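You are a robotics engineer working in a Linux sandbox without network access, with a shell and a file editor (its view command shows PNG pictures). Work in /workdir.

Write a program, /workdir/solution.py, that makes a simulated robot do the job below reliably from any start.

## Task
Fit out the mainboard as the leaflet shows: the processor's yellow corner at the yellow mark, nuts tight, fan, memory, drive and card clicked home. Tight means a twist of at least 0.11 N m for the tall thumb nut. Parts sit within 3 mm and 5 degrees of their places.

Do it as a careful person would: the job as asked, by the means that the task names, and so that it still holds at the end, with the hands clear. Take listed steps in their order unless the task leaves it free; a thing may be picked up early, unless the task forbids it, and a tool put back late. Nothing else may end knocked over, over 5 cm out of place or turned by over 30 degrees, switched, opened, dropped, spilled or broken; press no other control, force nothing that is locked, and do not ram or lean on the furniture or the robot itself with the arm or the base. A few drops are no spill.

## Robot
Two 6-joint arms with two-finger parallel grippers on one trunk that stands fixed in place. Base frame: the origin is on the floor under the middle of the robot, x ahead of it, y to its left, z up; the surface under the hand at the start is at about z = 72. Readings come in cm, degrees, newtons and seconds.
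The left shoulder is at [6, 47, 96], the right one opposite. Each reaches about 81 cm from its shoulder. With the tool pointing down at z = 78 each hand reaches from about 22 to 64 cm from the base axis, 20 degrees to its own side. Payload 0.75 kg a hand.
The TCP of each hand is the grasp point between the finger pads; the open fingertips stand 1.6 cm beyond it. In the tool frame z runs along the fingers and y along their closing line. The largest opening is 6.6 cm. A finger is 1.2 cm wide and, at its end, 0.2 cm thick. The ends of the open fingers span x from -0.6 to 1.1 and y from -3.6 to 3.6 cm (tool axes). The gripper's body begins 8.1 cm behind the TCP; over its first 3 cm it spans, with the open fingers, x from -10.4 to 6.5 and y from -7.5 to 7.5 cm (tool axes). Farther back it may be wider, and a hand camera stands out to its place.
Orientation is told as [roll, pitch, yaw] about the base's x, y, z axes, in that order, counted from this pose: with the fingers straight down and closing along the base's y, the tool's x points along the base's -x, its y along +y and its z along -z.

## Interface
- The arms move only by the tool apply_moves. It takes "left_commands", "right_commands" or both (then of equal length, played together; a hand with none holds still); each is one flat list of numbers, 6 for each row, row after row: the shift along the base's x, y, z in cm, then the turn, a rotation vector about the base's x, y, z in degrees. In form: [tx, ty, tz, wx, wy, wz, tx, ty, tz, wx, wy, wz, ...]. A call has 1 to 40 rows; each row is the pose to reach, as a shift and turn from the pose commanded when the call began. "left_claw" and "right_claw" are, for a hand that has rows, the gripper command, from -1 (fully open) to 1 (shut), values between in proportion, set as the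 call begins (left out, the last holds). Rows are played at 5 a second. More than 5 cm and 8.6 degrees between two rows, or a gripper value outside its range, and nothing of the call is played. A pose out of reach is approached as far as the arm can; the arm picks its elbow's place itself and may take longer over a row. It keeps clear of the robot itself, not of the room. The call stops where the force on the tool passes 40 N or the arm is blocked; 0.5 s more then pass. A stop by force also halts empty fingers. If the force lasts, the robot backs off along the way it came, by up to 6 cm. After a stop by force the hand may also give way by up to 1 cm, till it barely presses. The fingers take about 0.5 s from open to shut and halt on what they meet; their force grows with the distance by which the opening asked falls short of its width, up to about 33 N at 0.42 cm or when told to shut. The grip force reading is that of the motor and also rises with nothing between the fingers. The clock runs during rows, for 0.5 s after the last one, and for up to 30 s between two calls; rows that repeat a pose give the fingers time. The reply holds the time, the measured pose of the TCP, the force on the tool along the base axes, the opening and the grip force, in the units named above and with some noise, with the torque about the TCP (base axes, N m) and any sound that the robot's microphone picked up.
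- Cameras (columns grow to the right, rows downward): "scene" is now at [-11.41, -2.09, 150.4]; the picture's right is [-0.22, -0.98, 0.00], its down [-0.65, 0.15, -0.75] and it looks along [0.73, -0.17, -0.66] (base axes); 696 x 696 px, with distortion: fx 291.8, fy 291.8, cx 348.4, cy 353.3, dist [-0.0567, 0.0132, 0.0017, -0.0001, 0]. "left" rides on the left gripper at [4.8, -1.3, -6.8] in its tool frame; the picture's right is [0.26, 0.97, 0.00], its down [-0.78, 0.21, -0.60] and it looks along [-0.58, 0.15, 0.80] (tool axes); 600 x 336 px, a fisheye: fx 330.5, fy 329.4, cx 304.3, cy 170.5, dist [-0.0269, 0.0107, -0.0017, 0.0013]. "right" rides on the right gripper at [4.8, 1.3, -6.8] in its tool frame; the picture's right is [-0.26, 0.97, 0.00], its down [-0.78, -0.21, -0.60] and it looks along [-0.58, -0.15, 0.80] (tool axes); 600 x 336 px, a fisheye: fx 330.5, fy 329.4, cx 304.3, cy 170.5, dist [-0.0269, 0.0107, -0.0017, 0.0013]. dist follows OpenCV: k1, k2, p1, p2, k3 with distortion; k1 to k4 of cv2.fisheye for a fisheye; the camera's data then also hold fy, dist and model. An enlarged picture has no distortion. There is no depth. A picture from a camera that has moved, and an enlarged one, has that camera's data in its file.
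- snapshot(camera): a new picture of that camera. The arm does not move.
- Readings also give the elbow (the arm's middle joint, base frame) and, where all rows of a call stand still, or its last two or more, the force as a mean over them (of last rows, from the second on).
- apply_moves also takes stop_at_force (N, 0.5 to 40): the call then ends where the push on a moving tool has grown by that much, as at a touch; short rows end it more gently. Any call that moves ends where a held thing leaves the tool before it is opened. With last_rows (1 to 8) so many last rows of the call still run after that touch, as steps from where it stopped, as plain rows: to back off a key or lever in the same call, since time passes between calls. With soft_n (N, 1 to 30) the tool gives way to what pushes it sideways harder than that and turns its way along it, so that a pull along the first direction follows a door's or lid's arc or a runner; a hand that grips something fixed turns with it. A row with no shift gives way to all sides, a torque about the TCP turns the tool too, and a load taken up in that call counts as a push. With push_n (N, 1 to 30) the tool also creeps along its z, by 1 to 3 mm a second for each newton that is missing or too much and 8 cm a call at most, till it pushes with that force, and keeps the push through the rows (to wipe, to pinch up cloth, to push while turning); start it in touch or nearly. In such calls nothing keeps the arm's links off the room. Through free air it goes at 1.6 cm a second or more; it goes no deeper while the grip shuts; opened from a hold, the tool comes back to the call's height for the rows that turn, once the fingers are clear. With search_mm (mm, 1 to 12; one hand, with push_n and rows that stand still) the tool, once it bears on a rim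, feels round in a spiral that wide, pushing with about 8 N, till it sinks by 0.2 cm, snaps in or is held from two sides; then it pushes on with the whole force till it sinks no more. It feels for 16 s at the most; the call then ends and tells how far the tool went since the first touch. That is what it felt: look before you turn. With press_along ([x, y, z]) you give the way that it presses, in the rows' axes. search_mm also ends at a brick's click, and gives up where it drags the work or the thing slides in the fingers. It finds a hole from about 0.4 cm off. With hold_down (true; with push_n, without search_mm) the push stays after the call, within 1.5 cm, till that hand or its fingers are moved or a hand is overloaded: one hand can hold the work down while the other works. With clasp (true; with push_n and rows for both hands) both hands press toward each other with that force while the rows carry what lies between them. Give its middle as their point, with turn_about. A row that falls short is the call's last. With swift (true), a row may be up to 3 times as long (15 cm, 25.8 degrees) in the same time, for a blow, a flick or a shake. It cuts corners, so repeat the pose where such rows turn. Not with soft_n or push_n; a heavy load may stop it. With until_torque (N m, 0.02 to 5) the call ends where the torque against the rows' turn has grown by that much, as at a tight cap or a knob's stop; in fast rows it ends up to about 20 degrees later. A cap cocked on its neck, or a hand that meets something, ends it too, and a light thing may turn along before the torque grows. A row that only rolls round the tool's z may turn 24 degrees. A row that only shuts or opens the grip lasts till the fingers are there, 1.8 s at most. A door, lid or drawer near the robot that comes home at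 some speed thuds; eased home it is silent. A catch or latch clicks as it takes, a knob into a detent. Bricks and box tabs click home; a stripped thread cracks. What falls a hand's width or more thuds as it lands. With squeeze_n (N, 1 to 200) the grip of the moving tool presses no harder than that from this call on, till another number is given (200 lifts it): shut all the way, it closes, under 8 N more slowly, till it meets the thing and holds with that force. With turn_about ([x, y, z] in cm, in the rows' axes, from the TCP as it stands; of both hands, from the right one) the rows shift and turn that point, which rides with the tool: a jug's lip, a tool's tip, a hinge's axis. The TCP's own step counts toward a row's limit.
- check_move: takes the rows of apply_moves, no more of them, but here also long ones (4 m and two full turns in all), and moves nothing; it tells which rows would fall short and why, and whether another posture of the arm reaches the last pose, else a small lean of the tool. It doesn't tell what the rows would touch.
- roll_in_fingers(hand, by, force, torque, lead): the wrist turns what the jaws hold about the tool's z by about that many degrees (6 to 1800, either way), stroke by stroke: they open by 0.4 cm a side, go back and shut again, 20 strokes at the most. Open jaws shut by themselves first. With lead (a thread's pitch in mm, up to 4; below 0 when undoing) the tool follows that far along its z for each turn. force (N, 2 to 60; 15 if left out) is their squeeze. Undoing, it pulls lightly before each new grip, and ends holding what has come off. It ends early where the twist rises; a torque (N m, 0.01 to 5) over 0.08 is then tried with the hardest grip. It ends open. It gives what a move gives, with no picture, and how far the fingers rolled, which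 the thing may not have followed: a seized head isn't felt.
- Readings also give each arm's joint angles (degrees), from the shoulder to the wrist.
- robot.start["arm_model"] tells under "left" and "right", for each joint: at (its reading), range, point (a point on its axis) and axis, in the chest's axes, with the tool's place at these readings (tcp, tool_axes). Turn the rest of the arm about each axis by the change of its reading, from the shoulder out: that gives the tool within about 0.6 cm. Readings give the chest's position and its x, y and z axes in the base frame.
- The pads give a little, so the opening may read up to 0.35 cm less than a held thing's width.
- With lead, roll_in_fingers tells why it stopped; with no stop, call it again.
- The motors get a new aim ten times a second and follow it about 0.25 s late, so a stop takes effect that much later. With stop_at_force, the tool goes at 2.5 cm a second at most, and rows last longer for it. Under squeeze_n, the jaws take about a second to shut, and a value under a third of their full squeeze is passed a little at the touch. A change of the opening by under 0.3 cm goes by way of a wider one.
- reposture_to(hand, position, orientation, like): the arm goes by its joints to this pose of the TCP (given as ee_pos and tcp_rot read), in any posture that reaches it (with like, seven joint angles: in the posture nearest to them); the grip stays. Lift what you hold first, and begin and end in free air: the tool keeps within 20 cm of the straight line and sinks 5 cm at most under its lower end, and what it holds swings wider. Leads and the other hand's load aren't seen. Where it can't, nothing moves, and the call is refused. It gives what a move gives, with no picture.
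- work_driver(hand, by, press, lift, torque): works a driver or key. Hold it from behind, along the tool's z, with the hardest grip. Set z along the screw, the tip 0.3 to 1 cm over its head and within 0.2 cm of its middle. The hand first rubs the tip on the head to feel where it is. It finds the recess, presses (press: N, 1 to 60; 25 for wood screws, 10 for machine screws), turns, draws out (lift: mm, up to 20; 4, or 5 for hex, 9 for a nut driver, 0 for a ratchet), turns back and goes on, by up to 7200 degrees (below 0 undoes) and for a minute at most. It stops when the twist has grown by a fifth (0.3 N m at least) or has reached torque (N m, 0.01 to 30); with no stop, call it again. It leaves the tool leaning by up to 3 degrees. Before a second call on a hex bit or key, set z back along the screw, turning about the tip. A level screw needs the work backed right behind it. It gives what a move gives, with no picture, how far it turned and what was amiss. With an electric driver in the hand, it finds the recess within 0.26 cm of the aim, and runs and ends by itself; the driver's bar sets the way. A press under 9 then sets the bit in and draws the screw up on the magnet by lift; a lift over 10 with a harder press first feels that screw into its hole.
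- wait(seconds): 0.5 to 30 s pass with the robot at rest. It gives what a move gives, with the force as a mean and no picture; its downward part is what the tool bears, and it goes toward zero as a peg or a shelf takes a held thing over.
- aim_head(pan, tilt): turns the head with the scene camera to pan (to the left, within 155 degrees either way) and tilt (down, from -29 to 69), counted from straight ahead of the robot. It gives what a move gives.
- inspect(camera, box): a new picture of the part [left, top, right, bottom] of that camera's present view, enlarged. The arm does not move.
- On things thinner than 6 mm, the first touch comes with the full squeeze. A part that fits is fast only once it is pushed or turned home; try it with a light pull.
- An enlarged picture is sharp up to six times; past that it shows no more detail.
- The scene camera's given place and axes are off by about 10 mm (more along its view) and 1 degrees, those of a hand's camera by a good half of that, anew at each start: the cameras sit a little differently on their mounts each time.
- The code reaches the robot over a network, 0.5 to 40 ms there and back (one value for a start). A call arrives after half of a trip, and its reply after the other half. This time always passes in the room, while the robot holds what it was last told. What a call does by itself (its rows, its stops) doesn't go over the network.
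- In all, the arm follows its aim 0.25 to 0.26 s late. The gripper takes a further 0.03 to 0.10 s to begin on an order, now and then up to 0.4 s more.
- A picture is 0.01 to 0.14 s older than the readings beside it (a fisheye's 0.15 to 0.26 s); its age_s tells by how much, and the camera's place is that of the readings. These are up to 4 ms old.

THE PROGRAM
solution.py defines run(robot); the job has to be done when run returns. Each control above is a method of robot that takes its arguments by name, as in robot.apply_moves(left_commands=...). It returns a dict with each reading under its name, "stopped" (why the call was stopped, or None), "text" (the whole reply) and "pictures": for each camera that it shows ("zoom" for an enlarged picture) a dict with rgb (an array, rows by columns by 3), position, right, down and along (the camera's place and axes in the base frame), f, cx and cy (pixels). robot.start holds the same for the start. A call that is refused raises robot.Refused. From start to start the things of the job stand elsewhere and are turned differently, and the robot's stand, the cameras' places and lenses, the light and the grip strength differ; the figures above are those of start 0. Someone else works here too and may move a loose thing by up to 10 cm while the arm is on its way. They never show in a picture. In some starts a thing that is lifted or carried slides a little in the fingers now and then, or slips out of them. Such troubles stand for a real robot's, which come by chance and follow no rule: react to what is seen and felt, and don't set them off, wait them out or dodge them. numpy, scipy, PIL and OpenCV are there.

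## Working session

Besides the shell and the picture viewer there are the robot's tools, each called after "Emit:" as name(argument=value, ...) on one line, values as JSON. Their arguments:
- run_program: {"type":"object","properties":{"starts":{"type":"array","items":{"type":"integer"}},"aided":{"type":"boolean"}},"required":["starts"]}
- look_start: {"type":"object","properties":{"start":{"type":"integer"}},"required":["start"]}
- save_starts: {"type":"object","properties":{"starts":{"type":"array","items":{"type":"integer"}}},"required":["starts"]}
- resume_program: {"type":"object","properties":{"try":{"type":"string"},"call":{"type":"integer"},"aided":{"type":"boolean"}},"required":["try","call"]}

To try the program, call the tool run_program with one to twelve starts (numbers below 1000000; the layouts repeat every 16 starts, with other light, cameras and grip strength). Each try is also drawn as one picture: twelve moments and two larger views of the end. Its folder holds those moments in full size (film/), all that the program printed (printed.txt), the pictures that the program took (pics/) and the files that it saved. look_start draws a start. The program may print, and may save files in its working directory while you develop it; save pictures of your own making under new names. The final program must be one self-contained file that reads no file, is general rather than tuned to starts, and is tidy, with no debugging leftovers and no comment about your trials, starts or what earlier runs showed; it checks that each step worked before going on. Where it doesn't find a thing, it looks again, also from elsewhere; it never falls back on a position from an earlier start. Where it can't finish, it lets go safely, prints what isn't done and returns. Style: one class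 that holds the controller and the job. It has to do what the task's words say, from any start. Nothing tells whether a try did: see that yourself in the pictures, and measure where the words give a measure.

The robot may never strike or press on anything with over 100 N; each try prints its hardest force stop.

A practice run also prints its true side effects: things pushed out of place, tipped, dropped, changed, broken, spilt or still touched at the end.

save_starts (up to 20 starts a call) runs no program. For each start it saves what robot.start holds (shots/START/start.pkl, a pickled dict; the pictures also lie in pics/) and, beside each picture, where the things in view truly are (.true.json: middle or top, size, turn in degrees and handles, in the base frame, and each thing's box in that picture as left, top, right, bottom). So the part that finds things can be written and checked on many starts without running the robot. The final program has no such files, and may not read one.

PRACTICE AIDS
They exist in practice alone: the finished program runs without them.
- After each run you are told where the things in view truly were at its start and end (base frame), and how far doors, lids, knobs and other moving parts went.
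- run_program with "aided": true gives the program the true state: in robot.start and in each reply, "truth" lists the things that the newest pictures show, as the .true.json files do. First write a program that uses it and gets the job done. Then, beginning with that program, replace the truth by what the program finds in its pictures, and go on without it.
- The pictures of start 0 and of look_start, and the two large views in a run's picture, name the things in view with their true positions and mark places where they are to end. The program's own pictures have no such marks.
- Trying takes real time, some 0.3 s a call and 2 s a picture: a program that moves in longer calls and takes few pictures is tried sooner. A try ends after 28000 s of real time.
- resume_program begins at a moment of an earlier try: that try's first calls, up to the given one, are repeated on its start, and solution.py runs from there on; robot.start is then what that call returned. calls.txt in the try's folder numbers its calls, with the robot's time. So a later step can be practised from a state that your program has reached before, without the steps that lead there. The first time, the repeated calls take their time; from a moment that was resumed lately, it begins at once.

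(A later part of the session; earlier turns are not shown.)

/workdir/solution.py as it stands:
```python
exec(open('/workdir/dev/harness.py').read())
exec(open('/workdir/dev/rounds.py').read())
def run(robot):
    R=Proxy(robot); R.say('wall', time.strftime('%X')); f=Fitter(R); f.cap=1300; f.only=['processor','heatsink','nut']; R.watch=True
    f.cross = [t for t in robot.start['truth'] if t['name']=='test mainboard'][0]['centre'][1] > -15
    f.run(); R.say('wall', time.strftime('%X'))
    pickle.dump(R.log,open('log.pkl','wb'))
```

```bash
cd /workdir; ls; wc -l src/*.py; cat tools/build.py; cat tools/ed.py
```

```text
dev
pics
runs
shots
solution.py
src
src_bak_0630
src_bak_0720
src_bak_0740
src_bak_0850
src_bak_1315
start0
tools
view
    74 src/a_geo.py
   129 src/b_solids.py
   143 src/c_models.py
   293 src/d_vision.py
    62 src/e_arm.py
    80 src/e_parts.py
   504 src/f_class.py
   635 src/g_handle.py
  1920 total
import glob, re
head = '''"""Fits out a mainboard with two arms: processor, heatsink, thumb nuts, fan, memory, drive and graphics card.

The parts are modelled as convex solids and found by fitting their edges to pictures. The mainboard, seen by the
hands' cameras, serves to learn each arm's errors. A planner picks for every part the hand and the grasp, and, where
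no hand can both take and fit it, a detour by way of the table or from hand to hand.
"""
'''
text = head + ''.join(l for f in sorted(glob.glob('/workdir/src/[a-y]_*.py')) for l in open(f) if not l.rstrip().endswith('#DEV'))
text += '\n\ndef run(robot):\n    Fitter(robot).run()\n'
text = re.sub(r'\n{4,}', '\n\n\n', text)
compile(text, 'solution.py', 'exec')
open('/workdir/solution.py', 'w').write(text)
print(len(text.split('\n')), 'lines')
def sub(f,a,b,n=1):
    s=open(f).read(); assert s.count(a)>=1,(f,a); open(f,'w').write(s.replace(a,b) if n==0 else s.replace(a,b,n))
A,B,C,D,EA,EP,F,G=['/workdir/src/'+x+'.py' for x in ('a_geo','b_solids','c_models','d_vision','e_arm','e_parts','f_class','g_handle')]
H='/workdir/dev/harness.py'
```

```bash
cd /workdir; grep -n "def \|^[A-Z_]* = " src/g_handle.py src/f_class.py src/e_parts.py | head -200
```

```text
src/g_handle.py:4:    def reach_cost(self, hand, T):
src/g_handle.py:10:    def grasp_cost(self, hand, T):
src/g_handle.py:15:    def crowding(self, T, gap, but):
src/g_handle.py:20:    def ways(self, hand, thing, at, skew=0):
src/g_handle.py:34:    def free_spots(self, thing, turn, period, support):
src/g_handle.py:52:    def by_way_of_the_table(self, thing, take, give, limit):
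src/g_handle.py:71:    def meeting(self, grasps):
src/g_handle.py:82:    def passing(self, h, firsts, take, seconds, give, limit):
src/g_handle.py:99:    def from_hand_to_hand(self, kind, h, take, give, limit):
src/g_handle.py:104:    def there_and_back(self, kind, h, take, give, limit):
src/g_handle.py:116:    def plan(self, thing, goal):
src/g_handle.py:135:    def sight(self, hand, thing, shift, turn, margin=None):
src/g_handle.py:162:    def set_gap(self, hand, gap, squeeze=200):
src/g_handle.py:166:    def set_load(self, hand, thing):
src/g_handle.py:172:    def grips(self, hand):
src/g_handle.py:175:    def over(self, thing, tool, more):
src/g_handle.py:181:    def close_on(self, hand, thing, grasp, skew=0):
src/g_handle.py:183:        def target():
src/g_handle.py:200:    def pick(self, move, goal):
src/g_handle.py:221:    def hand_over(self, move):
src/g_handle.py:241:    def bear_down(self, hand, to, force):
src/g_handle.py:251:    def feel_in(self, hand, force):
src/g_handle.py:256:    def press(self, hand, rows, **options):
src/g_handle.py:263:    def relax(self, hand):
src/g_handle.py:267:    def line_up(self, hand, to, height):
src/g_handle.py:278:    def let_go(self, hand):
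src/g_handle.py:286:    def sits(self, thing, goal):
src/g_handle.py:295:    def click_home(self, hand, goal):
src/g_handle.py:307:    def lay_in(self, hand, goal):
src/g_handle.py:317:    def put(self, hand, move):
src/g_handle.py:335:    def put_back(self, hand):
src/g_handle.py:347:    def stance(self, thing, span):
src/g_handle.py:366:    def swivel(self, hand, centre, angle, level):
src/g_handle.py:384:    def keep_centre(self, stance, axes):
src/g_handle.py:392:    def feel_centre(self, stance):
src/g_handle.py:400:    def take_stance(self, thing):
src/g_handle.py:418:    def stroke(self, thing, stance, half):
src/g_handle.py:446:    def turn_nut(self, thing, fully):
src/g_handle.py:466:    def twist_felt(self, thing):
src/g_handle.py:470:    def leave_nut(self, thing):
src/g_handle.py:476:    def check_nut(self, thing):
src/g_handle.py:490:    def screw_down(self, thing, fully):
src/g_handle.py:514:    def tighten(self, nuts):
src/g_handle.py:516:        def order(thing):
src/g_handle.py:531:    def insist(self, step, *arguments):
src/g_handle.py:540:    def recover(self, patient):
src/g_handle.py:558:    def advance(self, kind, goal):
src/g_handle.py:573:    def install(self, kind, goal):
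src/g_handle.py:592:    def prepare(self):
src/g_handle.py:600:    def fit_out(self):
src/g_handle.py:614:    def withdraw(self):
src/g_handle.py:626:    def run(self):
src/f_class.py:6:LAG = np.r_[0, -.7, np.zeros(4), .14, 1.2, .3, .08, .16, .11, 4, 0]
src/f_class.py:7:LAG_DOUBT = np.r_[.03, .5, .3, .3, .3, .05, .04, .15, .07, .04, .05, .04, 2, 0]
src/f_class.py:8:LAG_DRIFT = np.r_[.04, .35, .2, .2, .2, .05, .02, .12, .04, .02, .02, .02, 0, 0]
src/f_class.py:9:LAG_NOISE = np.array([.07, .2, .12, .12, .12, .15])
src/f_class.py:10:LOAD = 13
src/f_class.py:11:STIFFNESS = np.array([3.2, 4.5, 4.5, 1, 1, .3])
src/f_class.py:12:ROLL_FRICTION = .03
src/f_class.py:13:DETOUR = 4
src/f_class.py:17:ERRORS = np.r_[1.2, 1.2, 1.2, .2, .2, 1.2, 1.5, 1, 1, 3, 2, 3, .4, .4, .8, .6, .6, .6, .07, .07, .07, .2, .2, .2, [.001] * 6]
src/f_class.py:23:    def __init__(self, robot):
src/f_class.py:36:    def new_hand(self, side, chest):
src/f_class.py:45:    def bench(self):
src/f_class.py:50:    def read_tool(self, side):
src/f_class.py:54:    def tool(self, hand, q=None, error=None):
src/f_class.py:59:    def joints(self, hand, T):
src/f_class.py:64:    def eye(self, hand, error=None):
src/f_class.py:70:    def spaced(self, hand, path, scale):
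src/f_class.py:78:    def command(self, paths, **options):
src/f_class.py:96:    def take_in(self, reply):
src/f_class.py:105:    def hear(self, caught):
src/f_class.py:115:    def take_over(self, hand, heading=0):
src/f_class.py:125:    def lag_terms(self, hand, q, heading):
src/f_class.py:130:    def aim_for(self, hand, q, heading=0):
src/f_class.py:133:    def headings(self, hand, path):
src/f_class.py:138:    def sinking(self, hand):
src/f_class.py:141:    def lead_rows(self, hand, path, exact):
src/f_class.py:148:    def follow(self, hand, path, exact=False):
src/f_class.py:165:    def straight(self, hand, goal, speed, start=None):
src/f_class.py:172:    def slide(self, hand, goal, speed=4):
src/f_class.py:175:    def come_down(self, hand, goal, point, within):
src/f_class.py:187:    def sweep(self, hand, start, end):
src/f_class.py:196:    def standing(self, but=None):
src/f_class.py:200:    def clearance(self, points, but=None, wide=1.0):
src/f_class.py:204:    def body(self, hand):
src/f_class.py:209:    def raised(self, hand, T, rise):
src/f_class.py:216:    def route(self, hand, goal):
src/f_class.py:220:        def room(path):
src/f_class.py:237:    def parking(self, hand):
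src/f_class.py:240:    def park(self, *hands):
src/f_class.py:243:    def travel(self, hand, goal):
src/f_class.py:250:    def other(self, hand):
src/f_class.py:255:    def picture(self, hand, points=None):
src/f_class.py:265:    def learn(self, hand, where, find):
src/f_class.py:280:    def find_fingers(self, hand, views):
src/f_class.py:286:        def find(prior, cov):
src/f_class.py:293:    def look(self, hand, points=None):
src/f_class.py:321:    def doubt_board(self, shift):
src/f_class.py:326:    def follow_board(self, hand):
src/f_class.py:338:    def vantage(self, hand, target, away, twist=0):
src/f_class.py:353:    def calibrate(self, hand):
src/f_class.py:365:    def opening(self, hand):
src/f_class.py:368:    def holder(self, thing):
src/f_class.py:371:    def pose_of(self, thing):
src/f_class.py:375:    def occupies(self, thing, goal):
src/f_class.py:378:    def in_the_way(self, view, but=None):
src/f_class.py:389:    def scene_view(self, middle):
src/f_class.py:396:    def find_board(self):
src/f_class.py:422:    def find_board_again(self, view):
src/f_class.py:437:    def look_round(self):
src/f_class.py:445:    def lookouts(self, near, views):
src/f_class.py:456:    def come_to_rest(self, thing, T, view):
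src/f_class.py:465:    def credible(self, thing, found):
src/f_class.py:470:    def find(self, thing, views):
src/f_class.py:486:    def survey(self, views):
src/e_parts.py:10:def pinches(tip, closing, width, most, approach=-Z, cost=0.0, aside=()):
src/e_parts.py:25:def nut_pinches():
src/e_parts.py:32:def lying_nut_pinches():
src/e_parts.py:40:def part(name, solids, turns, home, places, entry, weight, grasps, lying=(), clicks=False, screws=False, skew=0, loans=()):
src/e_parts.py:54:def parts():
src/e_parts.py:59:    def both(tip, width, most, **more):
```

```bash
cd /workdir; sed -n 1,345p src/g_handle.py
```

```text
    # ------------------------------------------------------------ planning

    def reach_cost(self, hand, T):
        """What it costs the arm to work at tool poses and just above them; more near where it has failed, infinite where it can't."""
        room = np.minimum(self.joints(hand, T)[1], self.joints(hand, shifted(T, 4 * Z))[1])
        failures = sum(np.exp(-((T - bad) ** 2 @ [8, 8, 8, .05]).sum(-1)) for bad in hand.shunned)
        return np.where((room > 3) & (T[..., 2, 2] < -0.5), (12 / room.clip(3)) ** 2 + 5 * failures, np.inf)

    def grasp_cost(self, hand, T):
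        """The same for poses over the table, where the fingers should close along a level line."""
        slope, lean = T[..., 2, 1], 1 + T[..., 2, 2]
        return self.reach_cost(hand, T) + np.where(np.abs(slope) < 0.55, 15 * slope ** 2 + lean, np.inf)

    def crowding(self, T, gap, but):
        """What it costs that the gripper is near other things at T; infinite where it would touch them."""
        clear = self.clearance(place(shifted(T, 0.4 * Z), gripper_points(gap)), but)
        return 0.25 / clear if clear > 0.15 else np.inf

    def ways(self, hand, thing, at, skew=0):
        """For each grasp of a thing at a pose: its least cost, and the thing's like pose and the skew that go with it."""
        kind = thing.kind
        choices = [(T, angle) for T in at @ kind.turns for angle in np.unique(np.linspace(-skew, skew, 5))]
        tools = np.array([T @ pose(turn=angle * Z) for T, angle in choices]) @ np.array([g.pose for g in kind.grasps])[:, None]
        costs = self.grasp_cost(hand, tools) + [abs(angle) / 3 for _, angle in choices]
        best = np.zeros(len(costs), int)
        for g, row in enumerate(costs):
            for best[g] in np.argsort(row)[:np.isfinite(row).sum()]:
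                row[best[g]] += self.crowding(tools[g, best[g]], kind.grasps[g].gap, thing)
                if np.isfinite(row[best[g]]):
                    break
        return Record(cost=costs[np.arange(len(costs)), best] + [g.cost for g in kind.grasps], choice=[choices[k] for k in best])

    def free_spots(self, thing, turn, period, support):
        """Poses on the blue board or the pedestal where a thing so turned has room, the handiest for both arms first."""
        kind, heights = thing.kind, height_map(self.standing(thing))
        spots = place(self.kit_pose, [(*PEDESTAL, 0)] + [(x, y, 0) for x in range(-13, 10) for y in range(-30, 31)])[:, :2]
        middle = height_at(heights, spots[:, None] + square(support, support))
        level = middle.max(1)
        firm = (middle.min(1) > level - 0.01) & ((np.abs(level - KIT_TOP) < 0.05) | (np.arange(len(spots)) == 0))
        shoulders = np.array([place(self.base, hand.arm.shoulder)[:2] for hand in self.hands])
        order = np.argsort(np.linalg.norm(spots[:, None] - shoulders, axis=2).max(1))
        yaws = np.array([pose(turn=yaw * Z) for yaw in np.arange(0, period, 15)])
        poses = np.array([pose((*spots[k], level[k])) for k in order if firm[k]])[:, None] @ yaws
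        low, high = (pick(place(pose(turn=turn), kind.form.corners), 0) for pick in (np.min, np.max))
        foot = np.array([(x, y, 0, 1) for x in np.linspace(-1, 1, 12) for y in np.linspace(-1, 1, 12)])
        foot[:, :2] *= (high - low)[:2] / 2 + 1
        under = height_at(heights, np.einsum('syij,fj->syfi', poses[..., :2, :], foot)).max(-1)
        poses = poses[under < poses[..., 2, 3] + 0.01][:200000 // (len(kind.turns) * len(kind.grasps))]
        return poses @ pose(-np.r_[(low + high)[:2] / 2, low[2]], turn)

    def by_way_of_the_table(self, thing, take, give, limit):
        """The best move that sets a thing down where it can be taken up in a better way, if it costs less than limit."""
        kind = thing.kind
        rests = [(0 * Z, 360 / len(kind.turns), 0.7)] * kind.stands + [(turn, 360, 2.2) for turn in kind.lying if thing.pose[2, 2] < 0.5]
        spots = np.array([spot for rest in rests for spot in self.free_spots(thing, *rest)])
        if not len(spots):
            return None
        tools = (spots[:, None] @ kind.turns)[:, :, None] @ np.array([grasp.pose for grasp in kind.grasps])
        there = np.stack([self.grasp_cost(hand, tools) for hand in self.hands], 1)
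        ease = 0.7 * np.array([grasp.cost for grasp in kind.grasps])
        legs = [(there + np.array([way.cost - less for way in ways])[:, None]).reshape(len(spots), -1)
                for ways, less in ((take, ease), (give, 0))]
        total = legs[0].min(1) + legs[1].min(1) + DETOUR
        for k in np.argsort(total)[:min(300, (total < limit).sum())]:
            picks = [np.unravel_index(leg[k].argmin(), there.shape[1:]) for leg in legs]
            if np.isfinite(sum(self.crowding(tools[k, t, g], kind.grasps[g].gap, thing) for _, t, g in picks)):
                h, t, g = picks[0]
                return Record(cost=total[k], h=h, g=g, to=spots[k] @ kind.turns[t], last=False, passes=[])

    def meeting(self, grasps):
        """Where the left and the right hand can both hold a thing with these grasps: its pose and the cost."""
        axes = np.array([grasp.pose[:3, 2] for grasp in grasps])
        down, across = unit(axes[0] + axes[1]), unit(axes[0] - axes[1])
        upright = inv(pose(grasps[0].pose[:3, 3], np.c_[np.cross(across, down), -across, -down]))
        poses = np.array([self.base @ pose((x, y, TABLE + 19), yaw * Z) @ pose(turn=-lean * Y) @ upright
                          for x in (28, 33, 38) for y in (-8, 0, 8) for yaw in (-25, 0, 25) for lean in (0, 15)])
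        costs = sum(self.reach_cost(hand, poses @ grasp.pose) + self.reach_cost(hand, poses @ grasp.pose @ pose(-8 * Z))
                    for hand, grasp in zip(self.hands, grasps)) / 2
        return poses[costs.argmin()], costs.min()

    def passing(self, h, firsts, take, seconds, give, limit):
        """How hand h best passes a thing to the other, given the grasps of both and their costs; None if not under limit."""
        jaws = {width: shape(gripper(width), 9) for width in {grasp.width for grasp in firsts + seconds}}
        total, best = np.add.outer(take, give) + DETOUR + 2, None
        for first, second in zip(*np.unravel_index(np.argsort(total, None), total.shape)):
            if not total[first, second] < limit:
                break
            pair = firsts[first], seconds[second]
            if abs(pair[0].pose[:3, 2] @ pair[1].pose[:3, 2]) < 0.35 and all(
                    apart(jaws[a.width], a.pose, place(b.pose @ pose(-back * Z), gripper_points(size))) > 0.4
                    for a, b in (pair, pair[::-1]) for size, back in ((b.width, 0), (b.gap, 0), (b.gap, 1.5))):
                meeting, cost = self.meeting(pair[::1 - 2 * h])
                if total[first, second] + cost < limit:
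                    limit = total[first, second] + cost - 0.5
                    best = Record(cost=limit + 0.5, first=first, second=second, passes=[(meeting, pair[1])])
        return best

    def from_hand_to_hand(self, kind, h, take, give, limit):
        """The best move in which hand h passes a thing to the other, if it costs less than limit."""
        way = self.passing(h, kind.grasps, take[h].cost, kind.grasps, give[1 - h].cost, limit)
        return way and Record(cost=way.cost, h=h, g=way.first, to=give[1 - h].choice[way.second][0], last=True, passes=way.passes)

    def there_and_back(self, kind, h, take, give, limit):
        """The best move in which the other hand holds a thing while hand h takes it anew, if it costs less than limit."""
        best = None
        for loan in kind.loans:
            there = self.passing(h, kind.grasps, take[h].cost, [loan], [loan.cost], limit - DETOUR)
            back = there and self.passing(1 - h, [loan], [0], kind.grasps, give[h].cost, limit - there.cost)
            if back:
                limit = there.cost + back.cost
                best = Record(cost=limit, h=h, g=there.first, to=give[h].choice[back.second][0], last=True,
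                              passes=there.passes + back.passes)
        return best

    def plan(self, thing, goal):
        """The next move of a thing: straight to its goal, by way of the table, or from hand to hand."""
        kind = thing.kind
        take = [self.ways(hand, thing, thing.pose, kind.skew) for hand in self.hands]
        give = [self.ways(hand, thing, goal) for hand in self.hands]
        cost = np.array([a.cost + b.cost for a, b in zip(take, give)]) - [grasp.cost for grasp in kind.grasps]
        h, g = np.unravel_index(cost.argmin(), cost.shape)
        move = Record(cost=cost[h, g], h=h, g=g, to=give[h].choice[g][0], last=True, passes=[])
        if move.cost > DETOUR:
            move = self.by_way_of_the_table(thing, take, give, move.cost) or move
        for way, worth in ((self.from_hand_to_hand, 3 * DETOUR), (self.there_and_back, 8 * DETOUR)):
            for h in (0, 1):
                move = move.cost > worth and way(kind, h, take, give, move.cost) or move
        move.thing, move.hand, move.grasp = thing, self.hands[move.h], kind.grasps[move.g]
        thing.pose, move.skew = take[move.h].choice[move.g]
        return move

    # ------------------------------------------------------------ taking and putting

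    def sight(self, hand, thing, shift, turn, margin=None):
        """Looks at a thing and corrects its pose, which is known to about so many cm and degrees unless it was disturbed.

        A lying thing that is seen as a whole may also turn out to lie the other way round."""
        corners = place(self.pose_of(thing), thing.kind.skin)
        view = self.look(hand, margin and (corners[:, None] + margin * np.r_[np.eye(3), -np.eye(3)]).reshape(-1, 3))
        prior, holder, tool = self.pose_of(thing), self.holder(thing), self.tool(hand)
        flips = [pose(thing.form.centre, 180 * axis) @ pose(-thing.form.centre) for axis in (X, Y, Z)]
        finds = []
        for guess in [prior] + [prior @ flip for flip in flips if not holder and not margin and prior[2, 2] < 0.8]:
            if holder is hand:
                covs = [spread_about(place(tool, TIP), guess, tool, [a, .05, a], [1, b, 1]) for a, b in ((shift, turn), (.6, 12))]
            else:
                covs = [spread_about(corners.mean(0), guess, np.eye(4), a, b) for a, b in ((shift, turn), (.5 + shift, 8))]
            finds.append(judge(view, thing.form, guess, *covs, self.bench + self.in_the_way(view, thing)))
        found = max(finds, key=lambda found: found.score * (1.25 if found is finds[0] else found.support > 0.95 * finds[0].support))
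        self.say('sight', thing.kind.name, view.placed, found.rival, found.count, step_to(found.pose, prior))  #DEV
        self.show(view, thing, found.pose, prior)  #DEV
        if found.support < (0.3 if holder else 0.4):
            thing.missed.append(corners.mean(0))
            raise RuntimeError(f"the {thing.kind.name} isn't where it was")
        if holder:
            thing.grip = inv(self.tool(holder)) @ found.pose
        else:
            thing.pose = found.pose
        return step_to(found.pose @ pose(thing.form.centre), prior @ pose(thing.form.centre))

    def set_gap(self, hand, gap, squeeze=200):
        hand.gap = gap
        self.command([(hand, [hand.row])], squeeze_n=squeeze)

    def set_load(self, hand, thing):
        hand.held = thing
        hand.lag[LOAD], hand.lag_doubt[LOAD], hand.lag_doubt[:, LOAD] = 0, 0, 0
        if thing:
            hand.lag[LOAD], hand.lag_doubt[LOAD, LOAD] = thing.kind.weight, (0.5 * thing.kind.weight) ** 2

    def grips(self, hand):
        return 0.8 * hand.grasp.width - 0.15 < self.reply[hand.side + '_finger_gap'] < hand.grasp.width + 0.4

    def over(self, thing, tool, more):
        """The tool's pose, drawn back till the fingertips clear a thing by so much."""
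        up = approach(tool)[:, 2]
        near = place(self.pose_of(thing), thing.kind.skin) - place(tool, TIP)
        return shifted(tool, up * ((near @ up)[np.abs(near @ approach(tool)[:, 0]) < 3].max(initial=0) + more))

    def close_on(self, hand, thing, grasp, skew=0):
        """Brings the open fingers down round a thing, looking on the way, and shuts them."""
        def target():
            return self.pose_of(thing) @ pose(turn=skew * Z) @ grasp.pose

        self.come_down(hand, self.over(thing, target(), 0.6), TIP, (.3, .3, 1))
        self.sight(hand, thing, .15, 1, 2)
        miss = self.come_down(hand, target(), TIP, (.2, min(.2, (grasp.gap - grasp.width) / 4), min(.25, thing.form.high[:, 2].max() / 3)))
        self.say('at grasp', step_to(target(), self.tool(hand)))  #DEV
        if miss < 3:
            self.set_gap(hand, 0)
        self.say('gap', self.reply[hand.side + '_finger_gap'], self.reply[hand.side + '_grip_force'])  #DEV
        if hand.gap or not self.grips(hand):
            hand.shunned.append(target())
            raise RuntimeError(f'the fingers missed the {thing.kind.name}' if miss < 3 else f"the fingers don't get round the {thing.kind.name}")
        tip = pose(TIP)
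        free = step_to(inv(self.tool(hand)) @ target() @ tip, tip) * [1, 0, 1, 0, 1, 0]
        return nudge(tip, free) @ inv(grasp.pose @ tip)

    def pick(self, move, goal):
        """Takes up a thing, unless a closer look shows it at its goal already, or calls for a new plan."""
        hand, thing = move.hand, move.thing
        hand.grasp, hand.gap = move.grasp, OPEN if move.skew else move.grasp.gap
        self.travel(hand, self.over(thing, thing.pose @ pose(turn=move.skew * Z) @ move.grasp.pose, 2.6))
        level = np.abs(thing.pose[2, :3]).max() > 0.9995
        change = self.sight(hand, thing, .5, (1, 1, 2) if level else 4)
        if self.sits(thing, goal) and not thing.kind.clicks:
            thing.done, thing.pose = True, goal
        if thing.done or np.linalg.norm(change[:3]) > 1.5 or np.linalg.norm(change[3:]) > 6:
            return
        thing.grip = self.close_on(hand, thing, move.grasp, move.skew)
        hand.source, thing.pose = self.tool(hand) @ thing.grip, None
        self.set_load(hand, thing)
        self.slide(hand, shifted(self.tool(hand), 2.5 * Z))
        self.sight(hand, thing, .1, 1, 2)
        thing.turned, thing.at_most, thing.idle, thing.twists = 0, 0, [], []
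        if place(thing.grip @ move.grasp.pose, TIP)[2] > TIP[2] + 0.55:
            self.say('SHALLOW', place(thing.grip @ move.grasp.pose, TIP) - TIP)  #DEV
            self.put_back(hand)

    def hand_over(self, move):
        """Passes the held thing to the other hand, in free air."""
        giver, taker, thing = move.hand, self.other(move.hand), move.thing
        meeting, grasp = move.passes[0]
        taker.grasp, taker.gap = grasp, grasp.gap
        self.travel(giver, meeting @ inv(thing.grip))
        self.sight(giver, thing, .1, 1)
        self.travel(taker, self.pose_of(thing) @ grasp.pose @ pose(-8 * Z))
        self.sight(taker, thing, .6, 3)
        self.slide(taker, self.over(thing, self.pose_of(thing) @ grasp.pose, 2.5), 8)
        self.sight(taker, thing, .25, 2)
        thing.grip, taker.source = self.close_on(taker, thing, grasp), None
        move.hand, move.passes = taker, move.passes[1:]
        self.set_load(giver, None)
        self.set_load(taker, thing)
        self.set_gap(giver, giver.grasp.gap)
        self.slide(giver, self.tool(giver) @ pose(-8 * Z), 6)
        self.park(giver)
        self.sight(taker, thing, .15, 2)

    def bear_down(self, hand, to, force):
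        """Lowers the held thing toward a pose and presses it down with about that force."""
        path, count = self.straight(hand, to @ inv(hand.held.grip), 2), int(force / 5) + 1
        tip = forward(hand.arm, path[-1])[0][:3, :3] @ TIP
        lead = (lever(tip) @ jacobian(hand.arm, path[-1]))[2] * -force / (100 * DEG * STIFFNESS)
        rows = self.lead_rows(hand, path, True)[0][:-3]
        rows += [rows[-1] + lead * (k + 1) / count for k in range(count)]
        self.press(hand, rows + rows[-1:] * 2)
        self.say('down', force, step_to(to, self.pose_of(hand.held)), self.reply[hand.side + '_force'])  #DEV

    def feel_in(self, hand, force):
        """Feels round for the place right under the held thing, and pushes it in."""
        down = inv(offset(hand.error[BASE]) @ self.base)[:3, :3] @ -Z
        self.press(hand, [hand.row] * 3, push_n=force, search_mm=4, press_along=down.tolist())

    def press(self, hand, rows, **options):
        """Plays rows in touch with the mainboard."""
        self.command([(hand, rows)], **options)
        self.doubt_board(0.2 if options else 0.03)
        if not self.grips(hand):
            raise RuntimeError('the fingers lost their hold')

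    def relax(self, hand):
        """Eases off till the arm is only just about to sink."""
        self.command([(hand, np.linspace(hand.row, self.aim_for(hand, hand.q, self.sinking(hand)), 4)[1:])])

    def line_up(self, hand, to, height):
        """Brings the held thing right above a pose; most exactly where it has to enter a place of some height."""
        thing = hand.held
        self.travel(hand, shifted(to, (height + 2) * Z) @ inv(thing.grip))
        self.sight(hand, thing, .08, 1, 3)
        self.come_down(hand, shifted(to, (height + 0.9) * Z) @ inv(thing.grip), thing.grip[:3, 3], (.4, .4, .6))
        self.sight(hand, thing, .06, .7, 2)
        if height:
            self.come_down(hand, shifted(to, (height + 0.25) * Z) @ inv(thing.grip), thing.grip[:3, 3], (.1, .1, .3))
        self.say('settled', step_to(shifted(to, (height + .25) * Z), self.pose_of(thing)))  #DEV

    def let_go(self, hand):
        thing = hand.held
        self.relax(hand)
        thing.pose = self.pose_of(thing)
        self.set_load(hand, None)
        self.set_gap(hand, hand.grasp.gap)
        self.slide(hand, self.over(thing, self.tool(hand), 1))

    def sits(self, thing, goal):
        """Whether a thing is seen to be in its place; or, while it is held, so nearly that it will drop in."""
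        kind, held = thing.kind, self.holder(thing) is not None
        off = min((step_to(self.pose_of(thing) @ turn, goal) for turn in kind.turns), key=lambda step: abs(step[5]))
        if np.hypot(*off[:2]) < 2: self.say('sits', off)  #DEV
        above = max(0.85 * kind.entry, 0.38) if held else 0.55 * kind.entry
        return (np.hypot(*off[:2]) < min(0.55 * kind.entry + 0.03 * held, 0.3) and off[2] < above
                and np.hypot(*off[3:5]) < (6 if kind.screws or held else 3.5) and (abs(off[5]) < 3 or kind.screws))

    def click_home(self, hand, goal):
        """Presses the held thing down ever harder till it is heard to snap in; it feels for its place if it stays high."""
        thing = hand.held
        for force in (8, 15, 22):
            feel = force == 15 and not thing.caught and self.pose_of(thing)[2, 3] > goal[2, 3] + 0.15
            if feel:
                self.feel_in(hand, 10)
            if feel or not thing.caught:
                here = self.pose_of(thing)
                self.bear_down(hand, shifted(here, min(goal[2, 3] - here[2, 3], 0) * Z), force)
        return thing.caught

    def lay_in(self, hand, goal):
        """Sees whether the held thing is in its place; one that has far to go in feels for the place if it isn't."""
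        thing = hand.held
        for feel in (thing.kind.entry > 1, False):
            self.relax(hand)
            self.sight(hand, thing, .08, 1, 3)
            if self.sits(thing, goal) or not feel:
                return self.sits(thing, goal)
            self.feel_in(hand, 6)

    def put(self, hand, move):
        """Sets the held thing down as planned, if its grip allows; after tries that failed, a little to one side or another."""
        thing, kind = move.thing, move.thing.kind
        aim = shifted(move.to, place(pose(turn=137 * thing.tries * Z), 0.04 * min(thing.tries, 3) * X))
        if self.joints(hand, aim @ inv(thing.grip))[1] < 1:
            return self.put_back(hand)
        thing.tries += move.last
        self.line_up(hand, aim, kind.entry * move.last)
        checkpoint(self, 'lined')  #DEV
        self.bear_down(hand, aim, 1)
        if move.last and not (self.click_home(hand, move.to) if kind.clicks else self.lay_in(hand, move.to)):
            raise RuntimeError(f"the {kind.name} doesn't go home")
        self.let_go(hand)
        if not thing.caught:
            self.sight(hand, thing, .15, 1.5 + 3 * kind.clicks, 2)
        if move.last and (thing.caught if kind.clicks else self.sits(thing, move.to)):
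            thing.done, thing.pose = True, move.to

    def put_back(self, hand):
        """Returns the held thing to where it came from; one that came from the other hand, to the handiest free spot."""
        thing = hand.held
        if hand.source is None:
            spots = np.concatenate([self.free_spots(thing, turn, 360, 2.2) for turn in [0 * Z] * thing.kind.stands + [*thing.kind.lying]])
            hand.source = spots[self.reach_cost(hand, spots @ inv(thing.grip)).argmin()]
        self.travel(hand, shifted(hand.source, 2.5 * Z) @ inv(thing.grip))
        self.bear_down(hand, hand.source, 1)
        self.let_go(hand)

    # ------------------------------------------------------------ screwing
```

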